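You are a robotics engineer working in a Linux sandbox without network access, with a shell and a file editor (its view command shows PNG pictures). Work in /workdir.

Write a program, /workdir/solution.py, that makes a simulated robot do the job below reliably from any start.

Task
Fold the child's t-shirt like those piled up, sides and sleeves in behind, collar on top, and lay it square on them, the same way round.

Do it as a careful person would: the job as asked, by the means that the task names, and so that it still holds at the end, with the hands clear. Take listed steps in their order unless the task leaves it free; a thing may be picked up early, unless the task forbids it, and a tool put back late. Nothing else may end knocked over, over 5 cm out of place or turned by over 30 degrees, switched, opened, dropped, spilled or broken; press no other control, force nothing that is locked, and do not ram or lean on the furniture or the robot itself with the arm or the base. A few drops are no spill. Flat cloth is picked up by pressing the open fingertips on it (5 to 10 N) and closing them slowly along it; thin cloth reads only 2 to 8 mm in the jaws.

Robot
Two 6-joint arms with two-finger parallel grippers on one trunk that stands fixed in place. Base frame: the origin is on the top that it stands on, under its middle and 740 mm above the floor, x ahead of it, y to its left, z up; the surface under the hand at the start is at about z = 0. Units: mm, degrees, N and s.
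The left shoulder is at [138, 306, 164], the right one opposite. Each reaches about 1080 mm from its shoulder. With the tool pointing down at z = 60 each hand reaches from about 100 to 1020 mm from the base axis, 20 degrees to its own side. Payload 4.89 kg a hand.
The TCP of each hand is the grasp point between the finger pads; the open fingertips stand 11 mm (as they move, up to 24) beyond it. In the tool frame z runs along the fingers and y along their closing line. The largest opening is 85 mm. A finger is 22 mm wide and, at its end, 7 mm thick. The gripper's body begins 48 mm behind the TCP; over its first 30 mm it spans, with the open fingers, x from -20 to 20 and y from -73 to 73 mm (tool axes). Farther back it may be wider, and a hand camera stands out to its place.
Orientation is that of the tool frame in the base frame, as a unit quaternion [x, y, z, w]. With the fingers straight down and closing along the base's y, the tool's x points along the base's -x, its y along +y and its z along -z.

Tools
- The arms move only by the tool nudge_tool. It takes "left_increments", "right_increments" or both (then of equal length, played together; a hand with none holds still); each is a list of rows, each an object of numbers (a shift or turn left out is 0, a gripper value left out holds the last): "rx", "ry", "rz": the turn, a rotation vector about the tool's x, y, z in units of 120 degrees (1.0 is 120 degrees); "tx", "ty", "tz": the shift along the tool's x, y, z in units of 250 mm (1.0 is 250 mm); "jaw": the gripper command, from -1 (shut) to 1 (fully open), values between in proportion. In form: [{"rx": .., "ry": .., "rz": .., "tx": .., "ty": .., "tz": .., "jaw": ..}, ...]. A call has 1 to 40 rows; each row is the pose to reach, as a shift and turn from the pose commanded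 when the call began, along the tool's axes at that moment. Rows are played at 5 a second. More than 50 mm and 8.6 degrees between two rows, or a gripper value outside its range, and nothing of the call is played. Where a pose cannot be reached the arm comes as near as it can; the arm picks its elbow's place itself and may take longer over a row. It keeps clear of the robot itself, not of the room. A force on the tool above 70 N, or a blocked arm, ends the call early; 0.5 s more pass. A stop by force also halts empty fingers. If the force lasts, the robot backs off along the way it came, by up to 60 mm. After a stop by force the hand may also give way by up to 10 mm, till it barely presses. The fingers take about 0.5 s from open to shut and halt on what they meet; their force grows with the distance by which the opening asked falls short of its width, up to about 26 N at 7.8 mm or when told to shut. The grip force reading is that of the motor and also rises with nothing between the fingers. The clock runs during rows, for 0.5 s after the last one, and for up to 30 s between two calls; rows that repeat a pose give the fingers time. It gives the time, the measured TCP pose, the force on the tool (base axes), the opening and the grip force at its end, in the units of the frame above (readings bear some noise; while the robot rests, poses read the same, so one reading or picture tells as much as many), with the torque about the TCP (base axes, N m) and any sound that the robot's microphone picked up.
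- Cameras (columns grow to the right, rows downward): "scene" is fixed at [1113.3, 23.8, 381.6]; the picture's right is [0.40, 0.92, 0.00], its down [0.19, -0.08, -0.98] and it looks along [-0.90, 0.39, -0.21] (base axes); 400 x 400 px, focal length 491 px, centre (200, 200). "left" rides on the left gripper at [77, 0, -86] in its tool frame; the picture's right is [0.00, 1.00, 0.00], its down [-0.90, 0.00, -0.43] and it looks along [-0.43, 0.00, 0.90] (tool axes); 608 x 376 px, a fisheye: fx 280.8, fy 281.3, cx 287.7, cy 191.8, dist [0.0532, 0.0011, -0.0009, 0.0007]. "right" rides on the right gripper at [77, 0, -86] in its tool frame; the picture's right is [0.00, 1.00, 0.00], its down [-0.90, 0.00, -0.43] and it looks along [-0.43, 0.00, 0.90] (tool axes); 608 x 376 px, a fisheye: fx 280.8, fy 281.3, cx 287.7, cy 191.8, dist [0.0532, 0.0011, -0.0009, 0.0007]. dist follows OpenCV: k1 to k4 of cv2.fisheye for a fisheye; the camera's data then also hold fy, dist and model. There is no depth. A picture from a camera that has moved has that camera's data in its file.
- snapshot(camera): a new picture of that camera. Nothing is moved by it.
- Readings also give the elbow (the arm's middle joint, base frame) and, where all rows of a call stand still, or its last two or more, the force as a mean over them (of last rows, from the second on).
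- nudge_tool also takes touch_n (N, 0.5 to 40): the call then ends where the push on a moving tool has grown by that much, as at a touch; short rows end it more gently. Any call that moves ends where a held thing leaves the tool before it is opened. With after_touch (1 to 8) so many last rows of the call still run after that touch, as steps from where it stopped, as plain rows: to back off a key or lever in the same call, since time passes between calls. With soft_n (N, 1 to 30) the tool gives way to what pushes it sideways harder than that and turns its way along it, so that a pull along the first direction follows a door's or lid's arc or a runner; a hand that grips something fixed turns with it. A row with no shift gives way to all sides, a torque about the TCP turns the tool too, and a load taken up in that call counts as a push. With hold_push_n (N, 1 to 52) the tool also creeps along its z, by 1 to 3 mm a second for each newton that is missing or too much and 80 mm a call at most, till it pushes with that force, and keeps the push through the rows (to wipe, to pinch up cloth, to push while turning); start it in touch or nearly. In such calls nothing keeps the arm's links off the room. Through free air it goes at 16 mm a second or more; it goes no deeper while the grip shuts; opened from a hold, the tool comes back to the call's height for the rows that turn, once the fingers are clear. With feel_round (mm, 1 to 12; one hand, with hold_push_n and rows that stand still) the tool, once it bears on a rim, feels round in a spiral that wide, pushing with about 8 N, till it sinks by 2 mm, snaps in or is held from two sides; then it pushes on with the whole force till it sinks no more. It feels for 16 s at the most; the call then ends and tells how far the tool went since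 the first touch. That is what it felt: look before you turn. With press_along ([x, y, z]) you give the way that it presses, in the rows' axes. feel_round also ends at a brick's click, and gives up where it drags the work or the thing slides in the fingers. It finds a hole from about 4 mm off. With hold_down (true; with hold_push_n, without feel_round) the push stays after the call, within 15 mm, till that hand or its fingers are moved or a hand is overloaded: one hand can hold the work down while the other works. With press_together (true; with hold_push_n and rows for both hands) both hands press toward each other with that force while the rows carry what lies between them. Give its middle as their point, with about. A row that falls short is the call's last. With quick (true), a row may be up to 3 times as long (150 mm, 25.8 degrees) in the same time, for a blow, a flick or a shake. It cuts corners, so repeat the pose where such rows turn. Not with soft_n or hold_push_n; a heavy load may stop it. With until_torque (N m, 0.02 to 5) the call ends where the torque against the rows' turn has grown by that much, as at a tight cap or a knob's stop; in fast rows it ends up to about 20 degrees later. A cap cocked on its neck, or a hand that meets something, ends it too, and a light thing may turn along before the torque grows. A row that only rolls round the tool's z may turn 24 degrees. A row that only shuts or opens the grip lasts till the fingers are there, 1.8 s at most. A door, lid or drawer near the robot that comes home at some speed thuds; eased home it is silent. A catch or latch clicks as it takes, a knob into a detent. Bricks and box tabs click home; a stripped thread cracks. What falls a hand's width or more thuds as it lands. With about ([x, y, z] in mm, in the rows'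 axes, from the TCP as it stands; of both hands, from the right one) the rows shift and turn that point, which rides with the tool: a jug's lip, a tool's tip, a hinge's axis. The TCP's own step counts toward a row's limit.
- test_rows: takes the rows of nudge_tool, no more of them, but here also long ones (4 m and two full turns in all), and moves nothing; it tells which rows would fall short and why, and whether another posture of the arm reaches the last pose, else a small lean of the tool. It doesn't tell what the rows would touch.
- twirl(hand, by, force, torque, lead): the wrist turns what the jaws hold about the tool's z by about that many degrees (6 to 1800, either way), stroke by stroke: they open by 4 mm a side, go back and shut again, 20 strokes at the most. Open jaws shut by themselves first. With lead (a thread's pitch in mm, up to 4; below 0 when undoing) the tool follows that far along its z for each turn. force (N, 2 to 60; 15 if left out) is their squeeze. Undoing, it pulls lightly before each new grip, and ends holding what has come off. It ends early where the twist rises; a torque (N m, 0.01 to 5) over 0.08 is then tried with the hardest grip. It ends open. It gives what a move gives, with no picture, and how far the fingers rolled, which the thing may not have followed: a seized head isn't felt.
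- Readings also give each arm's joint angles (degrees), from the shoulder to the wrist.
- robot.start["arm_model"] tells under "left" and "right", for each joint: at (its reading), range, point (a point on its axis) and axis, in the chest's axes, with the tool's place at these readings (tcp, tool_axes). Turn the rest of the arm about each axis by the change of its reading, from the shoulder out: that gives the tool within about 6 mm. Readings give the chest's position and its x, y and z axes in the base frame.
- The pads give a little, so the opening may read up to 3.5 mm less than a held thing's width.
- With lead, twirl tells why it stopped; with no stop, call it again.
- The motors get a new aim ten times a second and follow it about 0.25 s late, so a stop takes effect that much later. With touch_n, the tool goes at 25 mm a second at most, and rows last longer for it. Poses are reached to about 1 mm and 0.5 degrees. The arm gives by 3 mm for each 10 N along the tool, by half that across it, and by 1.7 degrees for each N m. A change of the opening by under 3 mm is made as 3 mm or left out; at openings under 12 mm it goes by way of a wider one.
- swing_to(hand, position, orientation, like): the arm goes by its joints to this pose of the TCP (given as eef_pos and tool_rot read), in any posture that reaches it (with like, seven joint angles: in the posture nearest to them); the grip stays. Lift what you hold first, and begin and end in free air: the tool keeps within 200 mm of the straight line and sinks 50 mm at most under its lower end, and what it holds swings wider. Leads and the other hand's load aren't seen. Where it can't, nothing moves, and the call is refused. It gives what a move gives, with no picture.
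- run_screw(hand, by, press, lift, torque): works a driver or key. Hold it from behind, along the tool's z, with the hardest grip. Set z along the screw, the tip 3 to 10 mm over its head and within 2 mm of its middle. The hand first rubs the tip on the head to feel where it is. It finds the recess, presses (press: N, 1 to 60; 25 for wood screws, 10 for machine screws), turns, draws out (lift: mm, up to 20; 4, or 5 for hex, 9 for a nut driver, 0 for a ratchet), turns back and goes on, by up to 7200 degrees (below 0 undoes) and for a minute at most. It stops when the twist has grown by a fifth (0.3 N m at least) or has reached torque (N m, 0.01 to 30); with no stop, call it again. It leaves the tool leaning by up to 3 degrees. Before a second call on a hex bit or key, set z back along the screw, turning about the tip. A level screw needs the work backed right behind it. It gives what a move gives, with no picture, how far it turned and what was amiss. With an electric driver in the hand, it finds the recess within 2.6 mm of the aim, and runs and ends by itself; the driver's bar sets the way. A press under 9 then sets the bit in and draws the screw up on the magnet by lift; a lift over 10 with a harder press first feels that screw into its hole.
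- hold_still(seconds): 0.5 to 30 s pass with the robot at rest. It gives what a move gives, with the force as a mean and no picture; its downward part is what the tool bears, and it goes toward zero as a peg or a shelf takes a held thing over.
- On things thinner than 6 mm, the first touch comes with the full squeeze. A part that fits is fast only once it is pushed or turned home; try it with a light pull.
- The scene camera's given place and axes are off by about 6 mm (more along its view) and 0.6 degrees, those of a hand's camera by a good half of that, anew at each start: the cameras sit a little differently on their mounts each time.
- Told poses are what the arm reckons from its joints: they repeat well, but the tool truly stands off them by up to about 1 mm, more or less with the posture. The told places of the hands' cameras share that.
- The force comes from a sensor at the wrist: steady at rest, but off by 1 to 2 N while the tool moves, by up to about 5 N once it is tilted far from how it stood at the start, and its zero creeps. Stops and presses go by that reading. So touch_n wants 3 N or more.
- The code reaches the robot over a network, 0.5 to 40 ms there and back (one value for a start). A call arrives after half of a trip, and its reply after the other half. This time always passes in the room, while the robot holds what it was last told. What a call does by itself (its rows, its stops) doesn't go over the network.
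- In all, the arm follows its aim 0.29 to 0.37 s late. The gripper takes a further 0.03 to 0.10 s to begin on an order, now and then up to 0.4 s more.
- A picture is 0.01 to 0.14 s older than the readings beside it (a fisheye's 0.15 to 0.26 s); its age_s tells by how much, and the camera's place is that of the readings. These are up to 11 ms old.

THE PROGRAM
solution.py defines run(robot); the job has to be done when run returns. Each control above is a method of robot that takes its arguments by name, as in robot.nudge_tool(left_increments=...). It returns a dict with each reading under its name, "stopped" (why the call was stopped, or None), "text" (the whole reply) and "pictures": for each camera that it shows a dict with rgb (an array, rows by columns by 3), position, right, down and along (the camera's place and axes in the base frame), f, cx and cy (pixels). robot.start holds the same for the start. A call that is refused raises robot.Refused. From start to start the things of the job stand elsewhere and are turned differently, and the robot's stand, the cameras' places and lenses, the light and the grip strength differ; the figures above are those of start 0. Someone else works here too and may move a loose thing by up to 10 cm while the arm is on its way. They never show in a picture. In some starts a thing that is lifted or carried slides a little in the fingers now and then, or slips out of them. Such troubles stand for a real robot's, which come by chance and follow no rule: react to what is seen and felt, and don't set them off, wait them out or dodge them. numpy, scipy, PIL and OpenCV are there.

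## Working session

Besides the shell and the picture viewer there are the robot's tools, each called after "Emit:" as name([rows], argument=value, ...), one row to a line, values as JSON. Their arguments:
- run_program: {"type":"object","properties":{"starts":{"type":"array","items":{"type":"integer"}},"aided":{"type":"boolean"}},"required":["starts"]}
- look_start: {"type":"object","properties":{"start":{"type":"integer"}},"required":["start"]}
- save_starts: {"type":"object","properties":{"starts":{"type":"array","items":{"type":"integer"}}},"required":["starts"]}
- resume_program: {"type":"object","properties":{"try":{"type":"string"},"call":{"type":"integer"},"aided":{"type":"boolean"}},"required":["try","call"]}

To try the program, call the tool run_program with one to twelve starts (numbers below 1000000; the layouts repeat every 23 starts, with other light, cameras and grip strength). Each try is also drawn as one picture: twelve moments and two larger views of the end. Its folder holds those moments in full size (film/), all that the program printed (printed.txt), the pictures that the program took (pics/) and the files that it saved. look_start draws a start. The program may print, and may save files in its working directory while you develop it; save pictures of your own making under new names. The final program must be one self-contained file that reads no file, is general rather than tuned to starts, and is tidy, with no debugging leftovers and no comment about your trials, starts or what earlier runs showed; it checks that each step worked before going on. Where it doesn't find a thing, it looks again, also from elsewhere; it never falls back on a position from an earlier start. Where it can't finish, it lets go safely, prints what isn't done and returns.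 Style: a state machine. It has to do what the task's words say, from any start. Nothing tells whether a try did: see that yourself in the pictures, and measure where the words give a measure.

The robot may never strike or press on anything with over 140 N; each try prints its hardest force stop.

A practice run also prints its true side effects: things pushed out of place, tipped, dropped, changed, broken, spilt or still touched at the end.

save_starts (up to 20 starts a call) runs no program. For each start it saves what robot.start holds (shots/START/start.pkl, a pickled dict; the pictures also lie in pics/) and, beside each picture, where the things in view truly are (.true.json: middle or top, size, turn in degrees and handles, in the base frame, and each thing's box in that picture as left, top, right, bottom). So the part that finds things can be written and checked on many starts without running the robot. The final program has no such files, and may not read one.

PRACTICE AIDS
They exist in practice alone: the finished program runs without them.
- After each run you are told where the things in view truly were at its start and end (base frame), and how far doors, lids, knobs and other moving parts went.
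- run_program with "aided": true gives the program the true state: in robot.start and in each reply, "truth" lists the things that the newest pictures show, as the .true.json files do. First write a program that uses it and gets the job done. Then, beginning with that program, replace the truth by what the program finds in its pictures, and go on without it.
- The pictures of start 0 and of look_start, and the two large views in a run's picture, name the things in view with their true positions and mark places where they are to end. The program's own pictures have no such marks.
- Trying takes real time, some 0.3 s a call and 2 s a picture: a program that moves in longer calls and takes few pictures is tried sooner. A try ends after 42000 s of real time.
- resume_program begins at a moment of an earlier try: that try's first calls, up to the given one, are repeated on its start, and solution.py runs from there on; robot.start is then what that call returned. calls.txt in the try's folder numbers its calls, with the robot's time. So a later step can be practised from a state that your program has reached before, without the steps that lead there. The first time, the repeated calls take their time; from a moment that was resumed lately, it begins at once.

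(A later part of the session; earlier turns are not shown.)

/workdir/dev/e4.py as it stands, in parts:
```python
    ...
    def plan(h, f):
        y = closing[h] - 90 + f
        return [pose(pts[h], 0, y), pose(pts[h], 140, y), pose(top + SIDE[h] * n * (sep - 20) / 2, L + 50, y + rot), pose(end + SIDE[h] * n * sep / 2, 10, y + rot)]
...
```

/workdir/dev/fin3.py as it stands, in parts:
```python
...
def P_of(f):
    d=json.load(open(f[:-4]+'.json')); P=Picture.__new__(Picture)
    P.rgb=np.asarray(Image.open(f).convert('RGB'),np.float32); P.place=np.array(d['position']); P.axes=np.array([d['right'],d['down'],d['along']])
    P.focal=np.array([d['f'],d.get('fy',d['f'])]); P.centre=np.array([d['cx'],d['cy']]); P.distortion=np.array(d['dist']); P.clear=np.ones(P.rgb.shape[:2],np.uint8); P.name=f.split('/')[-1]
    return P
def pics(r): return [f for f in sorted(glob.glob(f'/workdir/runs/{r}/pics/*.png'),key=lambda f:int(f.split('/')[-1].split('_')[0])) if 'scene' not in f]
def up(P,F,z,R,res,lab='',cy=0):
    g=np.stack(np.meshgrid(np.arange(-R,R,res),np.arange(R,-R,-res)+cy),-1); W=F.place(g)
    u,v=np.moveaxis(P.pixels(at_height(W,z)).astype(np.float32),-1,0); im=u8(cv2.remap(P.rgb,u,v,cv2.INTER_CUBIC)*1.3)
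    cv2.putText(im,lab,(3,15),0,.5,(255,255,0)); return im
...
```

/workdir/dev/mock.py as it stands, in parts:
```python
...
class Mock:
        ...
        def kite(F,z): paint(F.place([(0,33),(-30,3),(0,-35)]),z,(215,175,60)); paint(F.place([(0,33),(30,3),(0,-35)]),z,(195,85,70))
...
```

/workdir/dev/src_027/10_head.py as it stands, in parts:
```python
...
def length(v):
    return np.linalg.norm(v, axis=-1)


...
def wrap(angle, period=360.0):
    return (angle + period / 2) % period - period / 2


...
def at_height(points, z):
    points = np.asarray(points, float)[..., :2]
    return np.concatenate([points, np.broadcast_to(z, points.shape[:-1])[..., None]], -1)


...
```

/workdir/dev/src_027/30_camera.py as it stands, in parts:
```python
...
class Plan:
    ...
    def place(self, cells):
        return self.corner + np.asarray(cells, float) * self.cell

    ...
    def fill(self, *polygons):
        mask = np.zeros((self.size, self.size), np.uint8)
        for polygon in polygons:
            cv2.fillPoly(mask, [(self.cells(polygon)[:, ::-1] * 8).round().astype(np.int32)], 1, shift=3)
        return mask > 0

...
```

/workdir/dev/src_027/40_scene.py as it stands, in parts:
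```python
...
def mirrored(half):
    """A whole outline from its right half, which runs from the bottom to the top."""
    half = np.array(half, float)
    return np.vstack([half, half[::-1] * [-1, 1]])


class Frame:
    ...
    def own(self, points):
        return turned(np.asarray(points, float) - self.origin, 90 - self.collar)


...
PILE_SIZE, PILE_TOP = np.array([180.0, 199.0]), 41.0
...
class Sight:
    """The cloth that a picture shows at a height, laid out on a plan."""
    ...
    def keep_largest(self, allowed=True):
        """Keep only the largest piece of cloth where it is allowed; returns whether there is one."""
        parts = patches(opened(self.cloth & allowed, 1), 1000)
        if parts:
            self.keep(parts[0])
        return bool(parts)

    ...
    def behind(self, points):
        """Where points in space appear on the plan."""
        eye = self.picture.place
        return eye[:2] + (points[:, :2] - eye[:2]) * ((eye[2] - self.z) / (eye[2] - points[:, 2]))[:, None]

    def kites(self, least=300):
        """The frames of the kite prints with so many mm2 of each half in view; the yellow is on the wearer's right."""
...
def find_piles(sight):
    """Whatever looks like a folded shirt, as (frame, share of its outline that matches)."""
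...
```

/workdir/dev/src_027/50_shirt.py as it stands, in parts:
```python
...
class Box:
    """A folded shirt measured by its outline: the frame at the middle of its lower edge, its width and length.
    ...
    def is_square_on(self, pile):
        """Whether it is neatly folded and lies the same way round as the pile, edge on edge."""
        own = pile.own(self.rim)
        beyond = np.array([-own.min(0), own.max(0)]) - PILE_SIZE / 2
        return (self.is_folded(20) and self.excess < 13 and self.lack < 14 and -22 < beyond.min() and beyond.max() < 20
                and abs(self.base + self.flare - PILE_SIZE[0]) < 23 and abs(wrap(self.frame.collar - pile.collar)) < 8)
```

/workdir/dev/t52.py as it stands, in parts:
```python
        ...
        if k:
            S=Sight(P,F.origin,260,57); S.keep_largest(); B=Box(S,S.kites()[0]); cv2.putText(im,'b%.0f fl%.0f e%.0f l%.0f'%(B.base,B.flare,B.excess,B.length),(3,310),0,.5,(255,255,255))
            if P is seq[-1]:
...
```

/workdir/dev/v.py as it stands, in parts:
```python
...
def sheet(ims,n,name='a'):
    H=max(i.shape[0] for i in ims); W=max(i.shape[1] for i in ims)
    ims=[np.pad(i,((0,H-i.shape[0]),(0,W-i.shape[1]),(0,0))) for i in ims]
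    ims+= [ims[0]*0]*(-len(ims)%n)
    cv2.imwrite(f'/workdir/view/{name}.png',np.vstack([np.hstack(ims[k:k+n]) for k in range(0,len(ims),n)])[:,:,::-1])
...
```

```bash
cd /workdir; sed -n 800,1000p solution.py
```

```text
class Carry:
    """What one hand does: its grip, the stations (place, height, turn) from there on, and its way off the cloth."""

    opening, steepest = PINCH_WIDTH, 30.0

    def __init__(self, grip, stations, leave, stroke=STROKE):
        self.grip, self.leave, self.stroke = grip, unit(leave), stroke
        yaw = wrap(heading(grip.outward) - 90, 180)
        self.keys = np.array([pose(place, z, yaw + turn) for place, z, turn in [(grip.place, 0, 0), *stations]])
        own = np.eye(len(self.keys))
        self.blend = np.vstack([own[[0, 0]], between(own), own[[-1, -1]]])

    def swept(self, keys):
        """Poses all along the way, from above the grip to above the place where the hand leaves."""
        poses = self.blend @ keys
        poses[:2, :2] += self.opening / 2 * self.grip.outward
        poses[-2:, :2] += self.stroke * self.leave
        poses[[0, -1], 2] += TRAVEL_HEIGHT, 50
        return poses

    def allowed(self, changes):
        """Changes of yaw and lean at the key poses, less what would spoil the pinch."""
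        across = at_height(left_of(self.grip.outward), 0.0)[[2, 0, 1]]
        return np.vstack([(changes[0] @ across) * across, changes[1:]])


class Push(Carry):
    """A way of shut fingers through stations (place, height), flat side first; the hand may lean any way."""

    opening, steepest = 0.0, 62.0

    def __init__(self, stations):
        (start, z), (second, _) = stations[:2]
        super().__init__(Grip(start, left_of(second - start)), [(*station, 0) for station in stations[1:]], start, 0.0)
        self.keys[0, 2] = z

    def allowed(self, changes):
        return np.tile(changes.mean(0), (len(changes), 1))


def between(keys, count=4):
    at = np.linspace(0, len(keys) - 1, count * (len(keys) - 1) + 1)
    return np.column_stack([np.interp(at, range(len(keys)), column) for column in np.transpose(keys)])


def crowding(left, right):
    """How far two arms, each given as (spheres, margins), are from having ample room at each pose."""
    return sum(np.maximum(ROOMY - margin, 0) ** 2 for margin in (left[1], right[1], gap(left[0], right[0])))


def ways_round(carries):
    """The upright key poses for the ways round that the wrists may take the grips, with their crowding."""
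    options = {h: [(None, own_room(h, parked(h)[None]))] for h in HANDS}
    for hand, carry in carries.items():
        turned_keys = [carry.keys + [0, 0, 0, turn, 0, 0] for turn in (0, -180, 180)]
        options[hand] = [(keys, own_room(hand, carry.swept(keys))) for keys in turned_keys]
    ways = []
    for (left_keys, left), (right_keys, right) in itertools.product(*options.values()):
        keys = {h: k for h, k in zip(HANDS, (left_keys, right_keys)) if h in carries}
        twist = sum(abs(k[:, 3]).max() for k in keys.values())
        ways.append((math.sqrt(crowding(left, right).max()) + 0.01 * twist, keys))
    return sorted(ways, key=lambda way: way[0])


def lean_clear(carries, keys):
    """Lean and turn the hands at their key poses till the arms have room; returns the keys and the merit lost."""
    def leant(x):
        return {h: keys[h] + np.pad(carries[h].allowed(changes), ((0, 0), (3, 0)))
                for h, changes in zip(keys, x.reshape(len(keys), -1, 3))}

    def cost(x):
        arms, nudged = {h: own_room(h, parked(h)[None]) for h in HANDS}, {}
        for hand, path in leant(x).items():
            poses = carries[hand].swept(path)
            arms[hand], *nudged[hand] = (own_room(hand, poses + 0.2 * step) for step in (0, *np.eye(6)[3:]))
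        crowded, slopes = crowding(*arms.values()), []
        for hand, carry in carries.items():
            change = [crowding(*{**arms, hand: arm}.values()) - crowded for arm in nudged[hand]]
            slopes.append(carry.allowed(carry.blend.T @ np.transpose(change) / 0.2))
        return crowded.sum() + (weights * x * x).sum(), np.ravel(slopes) + 2 * weights * x

    weights = np.ravel([np.outer([0.08] + [0.01] * (len(k) - 2) + [0.02], [5, 1, 1]) for k in keys.values()])
    result = optimize.minimize(cost, 0 * weights, jac=True, method="L-BFGS-B", options=dict(maxfun=80, ftol=3e-4))
    paths = leant(result.x)
    margin = margins({h: carries[h].swept(paths[h]) if h in carries else parked(h) for h in HANDS}).min()
    leans = np.array([length(path[:, 4:]) for path in paths.values()])
    pinch_lean, lean = leans[:, 0].max(), leans.max()
    if margin < TIGHT or pinch_lean > min(carry.steepest for carry in carries.values()):
        return paths, math.inf
    twist = max(abs(paths[h] - keys[h])[:, 3].max() for h in keys)
    return paths, 0.6 * (pinch_lean + twist) + 0.3 * lean + 2 * max(ROOMY - 4 - margin, 0)


class Move:
    """Carries by hand, with the frame that the cloth is laid down in and the merit of doing it that way."""

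    def __init__(self, merit, carries, frame, flip=False):
        self.merit, self.carries, self.frame, self.flip = merit, carries, frame, flip


def best_move(moves, possible=None, sequel=None, tries=8):
    """The possible move that keeps most of its merit once the arms' room, now and for its sequel, is counted."""
    options, foreseen = [(move.merit, move, None) for move in moves], collections.Counter()
    best, tried = (HOPELESS, None, None), 0
    while options and tried < (tries if best[1] else 3 * tries):
        options.sort(key=lambda option: option[0] - foreseen[option[1].frame.collar])
        hope, move, keys = options.pop()
        if hope - foreseen[move.frame.collar] < best[0] + 4:
            break
        if keys is None:
            ways = ways_round(move.carries)[:3]
            options += [(hope - 0.25 * crowded, move, way) for crowded, way in ways if crowded < ways[0][0] + 25]
            continue
        tried += 1
        keys, loss = lean_clear(move.carries, keys)
        if sequel and move.merit - loss > best[0]:
            later = sequel(move.frame)
            loss, foreseen[move.frame.collar] = loss + later, 0.6 * later
        if move.merit - loss > best[0]:
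            if not possible or possible({h: carry.swept(keys[h]) for h, carry in move.carries.items()}):
                best = move.merit - loss, move, keys
    merit, move, keys = best
    if move is None:
        raise NoRoom("the arms have no room for the move")
    move.merit = merit
    for hand, carry in move.carries.items():
        carry.keys = keys[hand]
    return move


def trouble(moves, sequel=None, most=150.0):
    """How much merit the best of some later moves would lose."""
    try:
        return np.clip(-best_move(moves, sequel=sequel, tries=3).merit, 0, most)
    except NoRoom:
        return most


def either_way(first, second, frame, merit=0.0):
    """Both ways of sharing two carries between the hands, the one with uncrossed arms first."""
    if first.grip.place[1] < second.grip.place[1]:
        first, second = second, first
    return [Move(merit, dict(left=first, right=second), frame),
            Move(merit, dict(left=copy.copy(second), right=copy.copy(first)), frame)]


def shortlist(merits, frames, each=5):
    """The numbers of the best few frames for each direction, not too close to each other."""
    chosen = []
    for collar in np.unique(frames[:, 2]):
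        numbers = np.nonzero((frames[:, 2] == collar) & (merits > merits.max() - 120))[0]
        for _ in range(each):
            if len(numbers):
                chosen.append(numbers[np.argmax(merits[numbers])])
                numbers = numbers[length(frames[numbers, :2] - frames[chosen[-1], :2]) > 45]
    return chosen


class Ground:
    """How much room there is at each place of the table to lay cloth down."""

    def __init__(self, table, pile):
        self.plan = Plan(WORK_CENTRE, 900, 10.0)
        points = self.plan.points
        shoulders = [length(points - SHOULDER[hand][:2]) for hand in HANDS]
        self.off_pile = pile_margin(pile, points) - 15
        self.off_robot = np.minimum(np.minimum(*shoulders) - 85, length(np.maximum(points, [0, -math.inf])) - 60)
        self.usable = np.minimum.reduce([self.off_pile, self.off_robot, table_margin(table, points),
                                         900 - np.maximum(*shoulders), points[..., 0] + 30])
        self.handy = np.minimum(self.usable - 45, np.minimum(*shoulders) - 250)

    def places(self, outline, reach, start, corners):
        """The better frames, with merits, for laying an outline down so that some corners can be taken next.

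        The hands are so far to each side and come from y = start.
        """
        rim = resample(outline, 40)
        body = np.vstack([rim, *(rim.mean(0) + part * (rim[::2] - rim.mean(0)) for part in (0.35, 0.7))])
        grips = np.array([(-reach, -15), (reach, -15), (-reach, 40), (reach, 40)])
        trail = along([(-60, start - 40), (60, start - 40)], 40)
        swept = along([(-reach, 0), (-reach, start), (reach, start), (reach, 0)], 40)
        origins = np.stack(np.mgrid[80:700:20, -460:461:20], -1).reshape(-1, 2).astype(float)
        merits, frames = [], []
        for collar in range(0, 360, 15):
            def room(field, points, enough=0):
                return np.minimum(self.plan.sample(field, origins[:, None] + turned(points, collar - 90), -300), enough)

            under = room(self.usable, body, 50)
            merits.append(under.min(1) + 8 * np.minimum(under, 0).mean(1)
                          + 2 * room(self.usable, grips).min(1) + 0.5 * room(self.off_pile, trail).min(1)
                          + 4 * room(self.off_robot, swept).min(1) + room(self.handy, corners).sum(1)
                          - 0.1 * length(origins + turned(rim.mean(0), collar - 90) - WORK_CENTRE))
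            frames.append(np.column_stack([origins, np.full(len(origins), collar)]))
        merits, frames = np.concatenate(merits), np.concatenate(frames)
        better = merits > min(merits.max() - 45, 0)
        return merits[better], frames[better]


def drawing_out(ground, grip, hands=HANDS):
    """Moves in which one hand lifts the shirt clear of the table and lays it down in a line."""
    hang = 440.0
```

```bash
cd /workdir; sed -n 1000,1095p solution.py; sed -n 1126,1325p solution.py
```

```text
    hang = 440.0
    shape = mirrored([(30, -40), (80, 130), (80, 300), (40, 400)])
    merits, frames = ground.places(shape, 10, hang + 40, [(0, 0), (-20, 365), (50, 365)])
    merits = merits - 25 * abs(np.cos(np.radians(frames[:, 2])))
    for number in shortlist(merits, frames):
        frame = Frame(frames[number, :2], frames[number, 2])
        leave = -towards(frame.collar)
        turn = float(wrap(heading(leave) - heading(grip.outward)))
        stations = [(grip.place, 300, 0), (frame.place((0, hang)), hang + 30, turn), (frame.origin, 10, turn)]
        for hand in sorted(hands, key=lambda h: length(grip.place - SHOULDER[h][:2])):
            yield Move(merits[number] - 0.03 * abs(turn), {hand: Carry(grip, stations, leave)}, frame)


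def two_handed(merits, frames, across, turns):
    """Ratings for turning a pair of grips by these angles, as (rating, number, index of the left hand's grip)."""
    for left in (0, 1):
        before, after = (towards(heading(across) + turn + 180 * (1 - left))[..., 1] for turn in (0, turns))
        rating = merits - 0.05 * abs(turns) - 200 * (np.maximum(-0.2 - after, 0) + max(-0.5 - before, 0))
        yield from ((rating[number], number, left) for number in shortlist(rating, frames))


# How the shirt is held by two tips: how far apart the hands go, by how much less at the end, how far it hangs below
# them, and, with the first tip toward -x, the outline that it comes to lie in and the corners to be taken next.
Drape = collections.namedtuple("Drape", "span slack hang shape corners")


def spreading(ground, grips, body, drape, flips, cramped):
    """Moves in which both hands lift the shirt, hold it so far apart and lay it down as a sheet.

    flips gives the merit of turning it over (True) and of not doing so (False), where these are allowed.
    A cramped move drags the sheet less far and ends with the hands nearer to each other.
    """
    span, hang, shape, corners = drape.span, drape.hang, np.array(drape.shape), np.array(drape.corners)
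    middle, across = (grips[0].place + grips[1].place) / 2, grips[1].place - grips[0].place
    if left_of(across) @ (body - middle) < 0:
        grips, across, shape, corners = grips[::-1], -across, shape * [-1, 1], corners * [-1, 1]
    drag, last_span = (60, min(CRAMPED_SPAN, span - drape.slack)) if cramped else (110, span - drape.slack)
    shape = np.clip(shape, [-180, -math.inf], [180, math.inf]) if cramped else shape

    def carry(grip, side, frame, mirror, turn):
        start, top = (frame.place(mirror * [side * apart / 2, hang + drag]) for apart in (length(across), span))
        halfway = (middle + frame.place((0, hang + drag))) / 2 + side * turned(across, turn / 2) / 2
        stations = [(grip.place, 130, 0), (halfway, 0.5 * hang + 120, turn / 2), (start, hang + 45, turn),
                    (top, hang + 25, turn), (frame.place(mirror * [side * last_span / 2, 0]), 8, turn)]
        leave = turned(mirror * turned(grip.outward, -heading(across)), frame.collar - 90)
        return Carry(grip, stations, leave, 10 if cramped else STROKE)

    for flip, bonus in flips.items():
        mirror = np.array([-1 if flip else 1, 1])
        merits, frames = ground.places(shape * mirror, last_span / 2 - 10, hang + drag, corners * mirror)
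        turns = wrap(frames[:, 2] - 90 + 180 * flip - heading(across))
        for rating, number, left in two_handed(merits, frames, across, turns):
            frame = Frame(frames[number, :2], frames[number, 2])
            pair = [carry(grip, side, frame, mirror, turns[number]) for grip, side in zip(grips, (-1, 1))]
            yield Move(rating + bonus - 40 * cramped, dict(left=pair[left], right=pair[1 - left]), frame, flip)


def tucking(shirt, side, lines=(FOLD_LINE, FOLD_LINE)):
    """Moves in which both hands pinch up a fold line, lift it till the sleeve hangs, and lay it on the flap.

    The line lies so far from the shirt's middle at the hem and at the shoulder.
    """
    outward, pair = shirt.place((side, 0)) - shirt.origin, []
    for x, y, taut in ((lines[0] - RIDGE, 16, -1), (lines[1] - RIDGE, 336, 1)):
        top, end = (shirt.place((side * (x + shift), y + taut)) for shift in (-126, 2))
        pair.append(Carry(Grip(shirt.place((side * x, y)), outward), [(top, 140, 0), (end, 9, 0)], outward))
    return either_way(*pair, shirt)


class Packet:
    """A shirt that is folded in half, or will be once it is lifted by pinches so far from its fold and its sides."""

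    def __init__(self, fold, width, size, bite=FOLD_BITE, inset=PACKET_INSET):
        self.fold, self.width, self.size, self.bite, self.inset = fold, max(width, NARROWEST), size, bite, inset

    def carries(self, target, floor, wider=0.0, stroke=STROKE):
        """The two carries that lay the packet down on a floor with its fold at the target's origin."""
        fold, hang, turn = self.fold, self.size - self.bite, float(wrap(target.collar - self.fold.collar))
        middle = (fold.place((0, self.size)) + target.place((0, self.size + 30))) / 2
        for side in (-1, 1):
            x = side * (self.width / 2 - self.inset + wider)
            stations = [(fold.place((x, self.bite + 0.9 * hang)), hang + 25, 0),
                        (middle + turned((x, 0), fold.collar - 90 + turn / 2), floor + hang + 30, turn / 2),
                        (target.place((x + side, self.size + 30)), floor + hang + 15, turn),
                        (target.place((x + side, self.bite - 5)), floor + 15, turn)]
            grip = Grip(fold.place((x, self.bite)), -towards(fold.collar))
            yield Carry(grip, stations, -towards(target.collar), stroke)


def stacking(packet, pile):
    """Moves in which both hands lay the packet on the pile; short of room they stand wider and stroke less."""
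    target = Frame(pile.place((0, -packet.size / 2 + 3)), pile.collar)
    return [move for merit, wider, stroke in ((0, 0, PACKET_STROKE), (-6, 10, PACKET_STROKE), (-10, 10, 8))
            for move in either_way(*packet.carries(target, PILE_TOP, wider, stroke), target, merit)]



def folding_trouble(frame):
    """How cramped the arms would be in folding a shirt that is laid down by its hem in this frame."""
    shirt = Frame(frame.place((0, -HEM_MARGIN)), frame.collar)
    waist = Frame(shirt.place((0, WAIST_LINE)), shirt.collar)
    strip = Packet(waist, 2 * FOLD_LINE, PILE_SIZE[1], RIDGE, STRIP_INSET)
    halving = either_way(*strip.carries(waist, 0.0), waist)
    return 0.7 * sum(trouble(moves) for moves in (tucking(shirt, -1), tucking(shirt, 1), halving))


def hem_trouble(ground, frame):
    """How cramped the arms would be in going on with a shirt that is laid down by its cuffs in this frame."""
    x = HEM_CORNER[0] - HEM_MARGIN
    grips = [Grip(frame.place((side * x, 235)), frame.place((side, 1)) - frame.origin) for side in (-1, 1)]
    moves = spreading(ground, grips, frame.origin, hem_drape(2 * x + 25, HEM_MARGIN), {False: 0}, False)
    return 0.5 * trouble(moves, folding_trouble, -HOPELESS)


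# ---------------------------------------------------------------- handling cloth

def opening_rows(key, outward, widths, heights):
    """Poses that keep the inner fingertip where the shut tips of a key pose are while the jaws change."""
    edge, closing, fingers = orientation(key).as_matrix().T
    closing = closing * np.sign(closing[:2] @ outward)
    return np.array([key + np.r_[fingers * (FINGERTIP - finger_reach(width)) + closing * width / 2
                                 + [0, 0, height + 11 * abs(edge[2])], 0, 0, 0]
                     for width, height in zip(widths, heights)])


class Hands(Arms):
    """The ways in which the hands take cloth, carry it and let it go."""

    def picture(self, hand):
        data = self.robot.snapshot(camera=hand)["pictures"][hand]
        return Picture(data, hand, {h: self.measured(h) for h in HANDS}, {h: self.width(h) for h in HANDS})

    def hover(self, carries):
        """Bring the hands above their grips, and park a hand that has none."""
        goals = {h: parked(h) for h in HANDS}
        for hand, carry in carries.items():
            goals[hand] = opening_rows(carry.keys[0], carry.grip.outward, [carry.opening], [0])[0]
            goals[hand][2] = TRAVEL_HEIGHT
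        self.travel(goals, {hand: carry.opening for hand, carry in carries.items()})

    def pinch(self, carries, height):
        """Press the open fingertips on the cloth at this height, draw them shut along it and lift a little."""
        widths = PINCH_WIDTH * np.array([1, 1, 1, 1, 1, 1, 0.75, 0.5, 0.25, 0, 0, 0, 0, 0])
        heights = height + np.array([88, 48, 18, 5, 0.2, 0, 0, 0, 0, 0, 0.1, 0.2, 0.3, 12])
        rows = {h: opening_rows(c.keys[0], c.grip.outward, widths, heights) for h, c in carries.items()}
        stopped = self.play(rows, dict.fromkeys(carries, widths))
        if stopped:
            raise Setback(stopped)

    def check_grips(self, hands, least=THINNEST):
        for hand in hands:
            if not self.holds(hand, least):
                raise Setback("the %s hand holds too little cloth" % hand)

    def follow(self, carries, first, last=None, shift=ROW_SHIFT):
        """Carry the cloth through some of the key poses."""
        self.move({h: carry.keys[first:last] for h, carry in carries.items()}, shift=shift)
        self.check_grips(carries)

    def draw_taut(self, carries):
        """Move the hands apart till the cloth pulls, and keep them a little nearer than that from there on."""
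        left, right = (carries[hand].keys for hand in HANDS)
        if self.move({hand: carry.keys[-2:-1] for hand, carry in carries.items()}, shift=10, touch_n=3):
            across = left[-2:, :2] - right[-2:, :2]
            spare = np.maximum(length(across) - length(self.aim["left"][:2] - self.aim["right"][:2]) + 8, 0)
            left[-2:, :2] -= unit(across) * spare[:, None] / 2
            right[-2:, :2] += unit(across) * spare[:, None] / 2
        self.check_grips(carries)

    def let_go(self, carries):
        """Open, and stroke the pinched ridge flat on the way out."""
        rows = {}
        for hand, carry in carries.items():
            low = opening_rows(self.aim[hand], carry.leave, [10, 20, 30, 30], [0, 0, 0, 0.2])
            sweep = [low[-1] + np.r_[carry.leave * carry.stroke * part, up, 0, 0, 0]
                     for part, up in ((0.35, 1), (0.7, 3), (0.95, 20), (1, 50))]
            rows[hand] = np.vstack([low, sweep])
        stopped = self.play(rows, dict.fromkeys(carries, [30] * 8))
        if stopped:
            raise Setback(stopped)

    def push(self, pushes):
        """Come down with shut fingers, go slowly through the key poses with their lowest edge, and rise again."""
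        self.hover(pushes)
        keys = {}
        for hand, push in pushes.items():
            edge = abs(orientation(push.keys[0]).as_matrix()[2, :2]) @ [11, 7]
            keys[hand] = push.keys + [0, 0, edge, 0, 0, 0]
        down = {h: k[0] + np.outer([88, 44, 12, 0], [0, 0, 1, 0, 0, 0]) for h, k in keys.items()}
        up = {h: k[-1] + np.outer([25, 60], [0, 0, 1, 0, 0, 0]) for h, k in keys.items()}
        along_cloth = rows_through({h: [k[0], *k] for h, k in keys.items()}, 12)
        stopped = self.play({h: np.vstack([down[h], along_cloth[h], up[h]]) for h in keys})
        if stopped:
            raise Setback(stopped)

    def release(self, hands):
        """Open these hands where they are and draw them up."""
        if hands:
            self.play({h: self.aim[h] + np.outer([1, 2, 3, 25, 50], [0, 0, 1, 0, 0, 0]) for h in hands},
                      dict.fromkeys(hands, PINCH_WIDTH))

    def put_down(self):
        """Lower whatever the hands hold and let it go."""
        holding = [h for h in HANDS if self.holds(h)]
        if holding:
            self.play(rows_through({h: [self.aim[h], raised(self.aim[h], min(self.aim[h][2], PILE_TOP + 30))]
                                    for h in holding}))
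        self.release([h for h in HANDS if self.shut[h]])


# ---------------------------------------------------------------- the job

MOST_MOVES, MOST_STEPS = 50, 240
FLAP = 67.0  # the width of the strip that is tucked in at the hem
SPRING = 5.0  # how much farther the second side springs open than the first, as it lies on that one
LEAN_SHORTFALL = 0.2  # how far behind the fingertips a fold comes to lie for each degree that the hand leans ahead
PAT_LEVEL = 58.0  # how far below the collar the sides are patted in


class Job:
    """The state machine: each state does one step and returns the next state."""

    def __init__(self, robot):
        self.hands = Hands(robot)
        self.table, self.pile, self.where = [], None, WORK_CENTRE
        self.sight = self.kite = self.tips = self.hem = self.cuffs = self.sheet = self.box = None
        self.face_up, self.tucked, self.halved, self.stacked = False, [], False, False
        self.ends, self.history, self.pats = [], [], 0
        self.failures = collections.Counter()
        self.state, self.missing = self.survey, "the shirt is not folded and on the pile"

    def run(self):
        for _ in range(MOST_STEPS):
            try:
                self.state = self.state()
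            except (Setback, ValueError) as setback:
                print("%s: %s" % (self.state.__name__, setback))
                self.failures[self.state.__name__] += 3 if isinstance(setback, NoRoom) else 1
                self.state = self.recover
            if self.state is None:
                break
        self.hands.put_down()
        with contextlib.suppress(Setback):
            self.hands.travel({hand: parked(hand) for hand in HANDS})
        print("not done: " + self.missing if self.missing else "done: the shirt lies folded on the pile")

    # ------------------------------------------------------------ looking

    def look(self, place, height, attempt=0):
        """A picture from above a place, or from as near as a hand gets; each further attempt is from elsewhere."""
        views, attempt = [], attempt + self.failures[self.state.__name__]
        for nearer, yaw, back in itertools.product((0, 120, 240, 400), (0, -40, 40, -90, 90), (15, 90)):
            spot = place + nearer * unit(WORK_CENTRE - place) - back * towards(yaw)
            for hand in sorted(HANDS, key=lambda h: length(place - SHOULDER[h][:2])):
                goals = {OTHER[hand]: parked(OTHER[hand]), hand: pose(spot, height, yaw, 10 * towards(yaw))}
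                if len(views) <= attempt and margins(goals, OPEN).min() > ROOMY:
                    views.append((hand, goals))
        if not views:
            raise Setback("no hand can look at the place")
        hand, goals = views[-1]
        self.hands.travel(goals, {hand: OPEN})
        return self.hands.picture(hand)

    def follow_pile(self, picture, least_shift):
        """Take the pile's place from a picture if that shows it well; returns whether it does."""
        for frame, match in find_piles(Sight(picture, self.pile.origin, 260, PILE_TOP - 5)):
            shift = length(frame.origin - self.pile.origin)
            if match > 0.7 and shift < 140:
                if shift >= least_shift:
                    self.pile = frame
                return True
        return False

    def shirt_in(self, picture, centre, half, z):
        """What a picture shows of the shirt alone, or None."""
        sight = Sight(picture, centre, half, z)
        box = self.pile.place(mirrored([PILE_SIZE / [2, -2] + [6, -4], PILE_SIZE / 2 + [6, 2]]))
        corners = sight.behind(np.vstack([at_height(box, 0.0), at_height(box, PILE_TOP)]))
        pile = sight.plan.fill(cv2.convexHull(corners.astype(np.float32))[:, 0])
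        return sight if sight.keep_largest(~pile & (table_margin(self.table, sight.plan.points) > -60)) else None

    def see_shirt(self):
        """Look until the whole shirt is in view from nearly straight above; failing that, take the fullest view."""
        attempt, partial = 0, []
        for _ in range(7):
            picture = self.look(self.where, 480, attempt)
            self.follow_pile(picture, 15)
            sight = self.shirt_in(picture, self.where, 420, 14.0 if self.halved else 5.0)
            if sight:
                rim = sight.plan.outline(sight.cloth)
                centre = (rim.min(0) + rim.max(0)) / 2
                shift, self.where = length(centre - self.where), centre
                if shift < 110 and np.mean(~sight.shows(rim)) <= 0.01 + 0.03 * attempt:
                    return sight
                partial.append(sight)
            if not sight or shift < 50:
```

```bash
cd /workdir/dev; cat > t54.py <<'EOF'
from fin3 import *
ims=[]
for r in sys.argv[1:]:
    seq=[]; fs=pics(r); before=[]
    for i,f in enumerate(fs[::-1]):
        P=P_of(f)
        if P.place[2]>500: before.append(P); break
        if P.place[2]>380: seq.append(P)
    seq=seq[::-1]; P=seq[0]
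    F=min(find_piles(Sight(P,P.place[:2],400,PILE_TOP-5)),key=lambda p:length(p[0].origin-P.place[:2]))[0]
    F=max(find_piles(Sight(P,F.origin,260,PILE_TOP-5)),key=lambda p:p[1])[0]
    out=[]
    P=before[0]; S=Sight(P,P.place[:2],420,14.)
    box=F.place(mirrored([PILE_SIZE/[2,-2]+[6,-4],PILE_SIZE/2+[6,2]])); c=S.behind(np.vstack([at_height(box,0.),at_height(box,PILE_TOP)]))
    S.keep_largest(~S.plan.fill(cv2.convexHull(c.astype(np.float32))[:,0])); B=Box(S,S.kites()[0])
    im=up(P,B.frame,14,135,.85,r[4:]+' table',cy=100); cv2.putText(im,'b%.0f fl%.0f e%.0f l%.0f'%(B.base,B.flare,B.excess,B.length),(3,310),0,.5,(255,255,255)); out.append(im)
    for k,P in enumerate(seq[1:5]):
        im=up(P,F,57,135,.85,P.name[:-4])
        def q(p): p=F.own(p); return np.int32(np.column_stack([(p[:,0]+135)/.85,(135-p[:,1])/.85]))
        box=mirrored([(90,-99.5),(90,99.5)]); cv2.polylines(im,[q(F.place(box))],True,(255,255,0))
        S=Sight(P,F.origin,260,57); S.keep_largest(); B=Box(S,S.kites()[0]); cv2.putText(im,'b%.0f fl%.0f e%.0f l%.0f'%(B.base,B.flare,B.excess,B.length),(3,310),0,.5,(255,255,255))
        out.append(im)
    ims+=out+[out[0]*0]*(5-len(out))
sheet(ims,5)
EOF
OMP_NUM_THREADS=1 python t54.py 030_start511 030_start517 030_start523 028_start479 030_start528
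```

```text
(no output)
```

View /workdir/view/a.png

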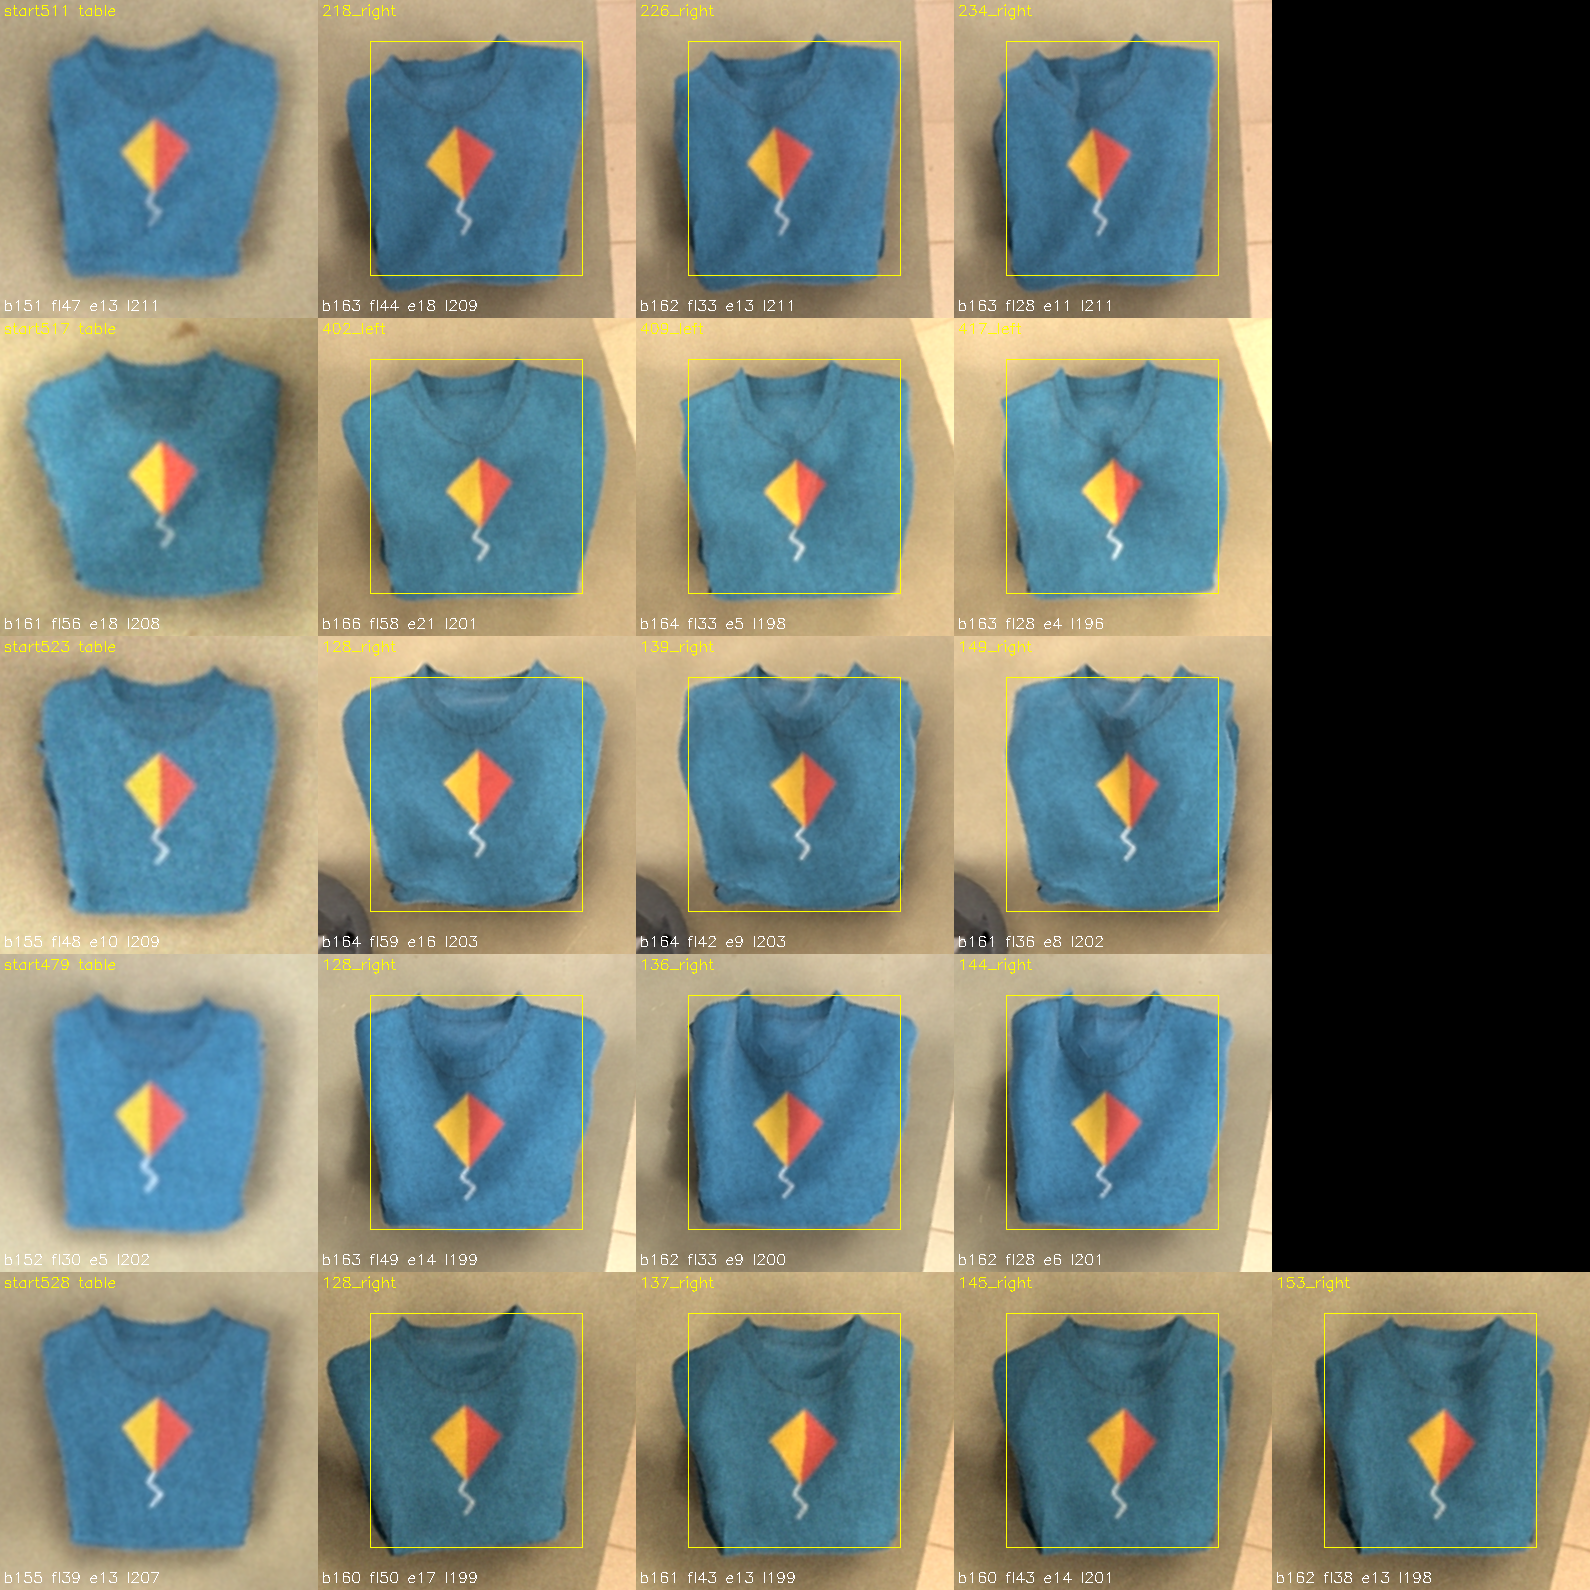

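```bash
cd /workdir/dev; cat > t55.py <<'EOF'
from fin3 import *
import os
from multiprocessing import Pool
def one(r):
    seq=[]; fs=pics(r); before=[]
    for i,f in enumerate(fs[::-1]):
        P=P_of(f)
        if P.place[2]>500: before.append(P); break
        if P.place[2]>380: seq.append(P)
    seq=seq[::-1]; P=seq[0]
    F=min(find_piles(Sight(P,P.place[:2],400,PILE_TOP-5)),key=lambda p:length(p[0].origin-P.place[:2]))[0]
    F=max(find_piles(Sight(P,F.origin,260,PILE_TOP-5)),key=lambda p:p[1])[0]
    P=before[0]; S=Sight(P,P.place[:2],420,14.)
    box=F.place(mirrored([PILE_SIZE/[2,-2]+[6,-4],PILE_SIZE/2+[6,2]])); c=S.behind(np.vstack([at_height(box,0.),at_height(box,PILE_TOP)]))
    S.keep_largest(~S.plan.fill(cv2.convexHull(c.astype(np.float32))[:,0])); B0=Box(S,S.kites()[0])
    out=[]
    for P in seq[1:]:
        S=Sight(P,F.origin,260,57); S.keep_largest(); B=Box(S,S.kites()[0])
        out.append('w%.0f fl%.0f e%.0f%s'%(B.base+B.flare,B.flare,B.excess,'' if B.is_square_on(F) else '*'))
    return B0.flare,'%s %2d table b%.0f fl%.0f w%.0f e%.0f k%+.0f || %s'%(r[9:],int(r[9:])%23,B0.base,B0.flare,B0.base+B0.flare,B0.excess,B0.kite[0],' | '.join(out))
rs=[r for r in sorted(os.listdir('/workdir/runs')) if r[:3] in('027','028','029','030')]
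with Pool(4) as p:
    for f,s in sorted(p.map(one,rs)): print(s)
EOF
nproc; OMP_NUM_THREADS=1 timeout 560 python t55.py
```

```text
2
478 18 table b161 fl18 w179 e4 k-2 || w195 fl33 e14* | w180 fl17 e4
503 20 table b153 fl19 w172 e3 k-0 || w180 fl24 e7 | w177 fl21 e6
496 13 table b164 fl19 w183 e3 k+4 || w197 fl29 e12 | w193 fl27 e11
453 16 table b155 fl19 w174 e3 k-2 || w192 fl27 e8 | w185 fl22 e4
514  8 table b158 fl19 w177 e4 k-2 || w184 fl21 e5 | w181 fl21 e4
501 18 table b161 fl20 w181 e5 k-5 || w188 fl25 e7 | w178 fl14 e4
448 11 table b164 fl20 w184 e7 k-2 || w200 fl33 e13 | w187 fl21 e7
522 16 table b146 fl20 w167 e4 k+4 || w175 fl20 e6 | w174 fl21 e7
512  6 table b165 fl21 w185 e5 k-5 || w187 fl20 e6 | w181 fl14 e2
457 20 table b153 fl21 w174 e5 k+3 || w184 fl24 e4 | w181 fl19 e3
492  9 table b154 fl23 w178 e9 k+2 || w179 fl20 e3 | w176 fl15 e2
454 17 table b156 fl24 w180 e6 k+2 || w205 fl35 e13* | w193 fl21 e5
437  0 table b152 fl24 w176 e3 k+4 || w181 fl24 e5 | w176 fl21 e3
464  4 table b163 fl25 w188 e5 k-4 || w191 fl25 e7 | w184 fl18 e5
525 19 table b146 fl26 w172 e7 k-6 || w201 fl41 e12 | w187 fl27 e6
449 12 table b144 fl26 w170 e7 k-8 || w178 fl18 e7 | w169 fl10 e3
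488  5 table b166 fl26 w192 e6 k-5 || w199 fl30 e8 | w188 fl20 e5
459 22 table b159 fl28 w187 e8 k-9 || w195 fl27 e7 | w185 fl17 e3
440  3 table b159 fl28 w187 e6 k+0 || w192 fl27 e9 | w184 fl20 e6
446  9 table b153 fl29 w181 e8 k+8 || w201 fl37 e11 | w190 fl27 e6
483  0 table b166 fl30 w196 e6 k-1 || w198 fl33 e8 | w188 fl22 e3
479 19 table b152 fl30 w182 e5 k-8 || w213 fl49 e14* | w195 fl33 e9 | w190 fl28 e6
468  8 table b152 fl30 w182 e7 k-3 || w186 fl30 e9 | w179 fl23 e6
509  3 table b154 fl30 w184 e5 k-9 || w200 fl41 e12 | w189 fl29 e7
450 13 table b152 fl32 w184 e10 k-0 || w203 fl40 e16* | w195 fl31 e9 | w184 fl20 e4
487  4 table b160 fl32 w192 e6 k-3 || w206 fl41 e10* | w197 fl31 e7 | w194 fl27 e6
465  5 table b159 fl33 w192 e5 k+4 || w193 fl28 e7 | w187 fl24 e5
462  2 table b153 fl33 w186 e8 k+5 || w205 fl44 e16* | w191 fl30 e12
481 21 table b154 fl34 w188 e8 k-2 || w201 fl43 e13 | w186 fl28 e6
443  6 table b158 fl34 w192 e9 k-2 || w207 fl43 e10* | w189 fl27 e6
493 10 table b150 fl35 w185 e8 k-0 || w196 fl43 e16* | w181 fl26 e9
473 13 table b153 fl37 w190 e9 k-3 || w209 fl42 e11* | w191 fl26 e4
475 15 table b158 fl37 w194 e9 k+3 || w193 fl34 e10 | w181 fl20 e5
518 12 table b153 fl38 w191 e4 k+5 || w200 fl38 e9 | w196 fl34 e10 | w196 fl35 e10
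519 13 table b145 fl38 w183 e7 k-7 || w196 fl45 e21* | w181 fl29 e10
528 22 table b155 fl39 w194 e13 k-2 || w211 fl50 e17* | w204 fl43 e13* | w203 fl43 e14* | w200 fl38 e13
461  1 table b150 fl39 w189 e8 k-2 || w199 fl46 e9 | w184 fl31 e5 | w179 fl25 e3
474 14 table b160 fl41 w201 e9 k+1 || w210 fl45 e12* | w197 fl33 e7 | w189 fl24 e4
467  7 table b146 fl44 w190 e12 k+0 || w206 fl51 e11* | w196 fl37 e6 | w194 fl36 e6
507  1 table b147 fl44 w191 e17 k-1 || w185 fl33 e7 | w181 fl28 e7
511  5 table b151 fl47 w197 e13 k-3 || w208 fl44 e18* | w195 fl33 e13* | w191 fl28 e11
447 10 table b153 fl48 w201 e15 k-3 || w192 fl40 e11 | w188 fl35 e11 | w188 fl34 e12
523 17 table b155 fl48 w203 e10 k+1 || w223 fl59 e16* | w206 fl42 e9* | w197 fl36 e8
517 11 table b161 fl56 w217 e18 k+3 || w224 fl58 e21* | w197 fl33 e5 | w190 fl28 e4
```

```bash
cd /workdir; grep -n "^class Sheet" -A52 solution.py; for s in 511 517 523 528; do echo == $s; cat runs/030_start$s/printed.txt; tail -1 runs/030_start$s/calls.txt | cut -c1-100; done; for r in 027 028 030; do for d in runs/${r}_*; do echo -n "$(basename $d):$(ls $d/film | tail -1) "; done; done
```

```text
701:class Sheet:
702-    """A face-up shirt with some sides (-1, 1) folded in, and how far its outline is from a smooth one's.
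703-
704-    lack and excess tell how far the cloth stays inside that outline and goes beyond it; hem and chest how far
705-    each side reaches from the middle of the hem and from the print.
706-    """
707-
708-    def __init__(self, sight, kite, tucked):
709-        right, left = (np.array(TUCKED_HALF if side in tucked else SHIRT_HALF, float) for side in (1, -1))
710-        outline = np.vstack([right, left[::-1] * [-1, 1]])
711-        rim = resample(outline, 6)
712-        body = rim[(abs(rim[:, 0]) < 100) | (rim[:, 1] < 190)]
713-        chest, _ = sight.settle(body - SHIRT_KITE, kite, (-6, 6))
714-        self.frame = Frame(chest.place(-SHIRT_KITE), chest.collar)
715-        self.kite = chest.own(kite.origin)
716-        self.lack = np.percentile(-sight.depth_at(self.frame.place(body)), 95)
717-        beyond = -sight.plan.depth(sight.plan.fill(self.frame.place(outline)))[sight.cloth]
718-        across, level = self.frame.own(sight.points()).T
719-        self.hem = {side: (side * across[abs(level - 25) < 15]).max(initial=0) for side in (-1, 1)}
720-        self.excess = {side: beyond[side * across > 0].max(initial=0) for side in (-1, 1)}
721-        self.sleeves_out = all(sight.depth_at(self.frame.place((side * 155, 265))) > 0
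722-                               for side in (-1, 1) if side not in tucked)
723-        chest = across[abs(level - SHIRT_KITE[1]) < 15] - self.kite[0]
724-        self.chest = {side: (side * chest).max(initial=0) for side in tucked}
725-        self.loose = [side for side in tucked if self.excess[side] > 19 or self.chest[side] > FOLD_LINE + 19]
726-        self.stray = max([0] + [self.excess[side] for side in (-1, 1) if side not in tucked])
727-
728-    def is_smooth(self):
729-        """Whether it fills its outline and has the print in its place; a tucked shirt has more leeway."""
730-        leeway = 7 if self.chest else 0
731-        return self.lack < 11 + leeway and self.stray < 25 and length(self.kite) < 18 + leeway
732-
733-
734-class Box:
735-    """A folded shirt measured by its outline: the frame at the middle of its lower edge, its width and length.
736-
737-    base is the width at the lower edge and flare how much wider it gets; lack and excess are as for a Sheet.
738-    """
739-
740-    def __init__(self, sight, kite):
741-        rim = resample(sight.plan.outline(sight.cloth), 3)
742-        normals = heading(np.roll(rim, 3, 0) - np.roll(rim, -3, 0))
743-        chest = kite
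744-        for window in (45, 25, 12):
745-            off = wrap(normals - chest.collar, 90)
746-            straight = (abs(off) < window) & (chest.own(rim)[:, 1] < 45)
747-            chest = Frame(kite.origin, chest.collar + off[straight].sum() / max(straight.sum(), 1))
748-        levels = chest.own(sight.points())
749-        bottom, top = levels[:, 1].min(), levels[:, 1].max()
750-        rows = [row for row in (levels[abs(levels[:, 1] - y) < 3, 0] for y in np.linspace(bottom + 25, top - 50, 9))]
751-        left, right = (np.median([end(row) for row in rows]) for end in (np.min, np.max))
752-        columns = [levels[abs(levels[:, 0] - x) < 3, 1] for x in np.linspace(left, right, 9)[1:-1]]
753-        bottom = np.median([column.min() for column in columns])
== 511
fold_in_half: the right hand holds too little cloth
done: the shirt lies folded on the pile
199 400.0 s nudge_tool
== 517
examine: the arms find no way to their goals
spread_by_hem: the arms have no room for the move
examine: the arms find no way to their goals
done: the shirt lies folded on the pile
372 952.0 s nudge_tool
== 523
done: the shirt lies folded on the pile
124 248.2 s nudge_tool
== 528
done: the shirt lies folded on the pile
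126 264.7 s nudge_tool
027_start437:11_202s.png 027_start440:11_212s.png 027_start443:11_289s.png 027_start446:11_239s.png 027_start447:11_219s.png 027_start448:11_648s.png 027_start449:11_231s.png 027_start450:11_340s.png 027_start453:11_209s.png 027_start454:11_250s.png 027_start457:11_246s.png 027_start459:11_231s.png 028_start461:11_221s.png 028_start462:11_204s.png 028_start464:11_205s.png 028_start465:11_219s.png 028_start467:11_222s.png 028_start468:11_215s.png 028_start473:11_304s.png 028_start474:11_218s.png 028_start475:11_230s.png 028_start478:11_233s.png 028_start479:11_247s.png 028_start481:11_225s.png 030_start507:11_203s.png 030_start509:11_211s.png 030_start511:11_400s.png 030_start512:11_257s.png 030_start514:11_419s.png 030_start517:11_952s.png 030_start518:11_244s.png 030_start519:11_786s.png 030_start522:11_203s.png 030_start523:11_248s.png 030_start525:11_224s.png 030_start528:11_265s.png 
```

```bash
cd /workdir/dev; cat > t56.py <<'EOF'
from fin3 import *
ims=[]
for r in '019_start234 019_start236 019_start237 019_start239 019_start247 021_start283 021_start288 021_start295'.split():
    fs=pics(r); Ps=[P_of(f) for f in fs]
    idx=[i for i,P in enumerate(Ps) if 380<P.place[2]<500]
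    i0=idx[0]; P=Ps[i0]
    F=min(find_piles(Sight(P,P.place[:2],400,PILE_TOP-5)),key=lambda p:length(p[0].origin-P.place[:2]))[0]
    F=max(find_piles(Sight(P,F.origin,260,PILE_TOP-5)),key=lambda p:p[1])[0]
    i1=i0
    while i1+1<len(Ps) and Ps[i1+1].place[2]<500: i1+=1
    row=[]
    later=[Q for Q in Ps[i1+1:] if Q.place[2]>500][:4]
    res=[]
    for Q in [P]+later:
        im=up(Q,F,31,150,.95,r[4:]+' '+Q.name[:-4])
        def q(p): p=F.own(p); return np.int32(np.column_stack([(p[:,0]+150)/.95,(150-p[:,1])/.95]))
        cv2.polylines(im,[q(F.place(mirrored([(90,-99.5),(90,99.5)])))],True,(255,255,0)); row.append(im)
        pl=find_piles(Sight(Q,F.origin,260,PILE_TOP-5))
        if pl:
            G,m=max(pl,key=lambda p:p[1]); res.append((F.own(G.origin).round().tolist(),round(float(wrap(G.collar-F.collar))),round(m,2)))
    print(r,res)
    ims+=(row+[row[0]*0]*5)[:3:2]
sheet(ims,4)
EOF
OMP_NUM_THREADS=1 timeout 560 python t56.py; grep -n "def lift_off" -A10 src_021/80_job.py
```

```text
398:    def lift_off(self):
399-        """Take the shirt off the pile to begin again."""
400-        self.stacked = self.stacked and self.failures["lift_off"] < 2
401-        ground, grips = self.ground(), [Grip(self.pile.origin, towards(self.pile.collar + turn)) for turn in (0, 90)]
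402-        move = best_move([move for grip in grips for move in drawing_out(ground, grip)], self.hands.can_follow)
403-        self.take(move, PILE_TOP)
404-        return self.lay_in_line(move)
405-
406-    def recover(self):
407-        """Put down whatever the hands still hold, without dropping it."""
408-        hands = self.handsTraceback (most recent call last):
  File "/workdir/dev/t56.py", line 7, in <module>
    F=min(find_piles(Sight(P,P.place[:2],400,PILE_TOP-5)),key=lambda p:length(p[0].origin-P.place[:2]))[0]
      ~~~^^^^^^^^^^^^^^^^^^^^^^^^^^^^^^^^^^^^^^^^^^^^^^^^^^^^^^^^^^^^^^^^^^^^^^^^^^^^^^^^^^^^^^^^^^^^^^
ValueError: min() iterable argument is empty
```

View /workdir/view/a.png

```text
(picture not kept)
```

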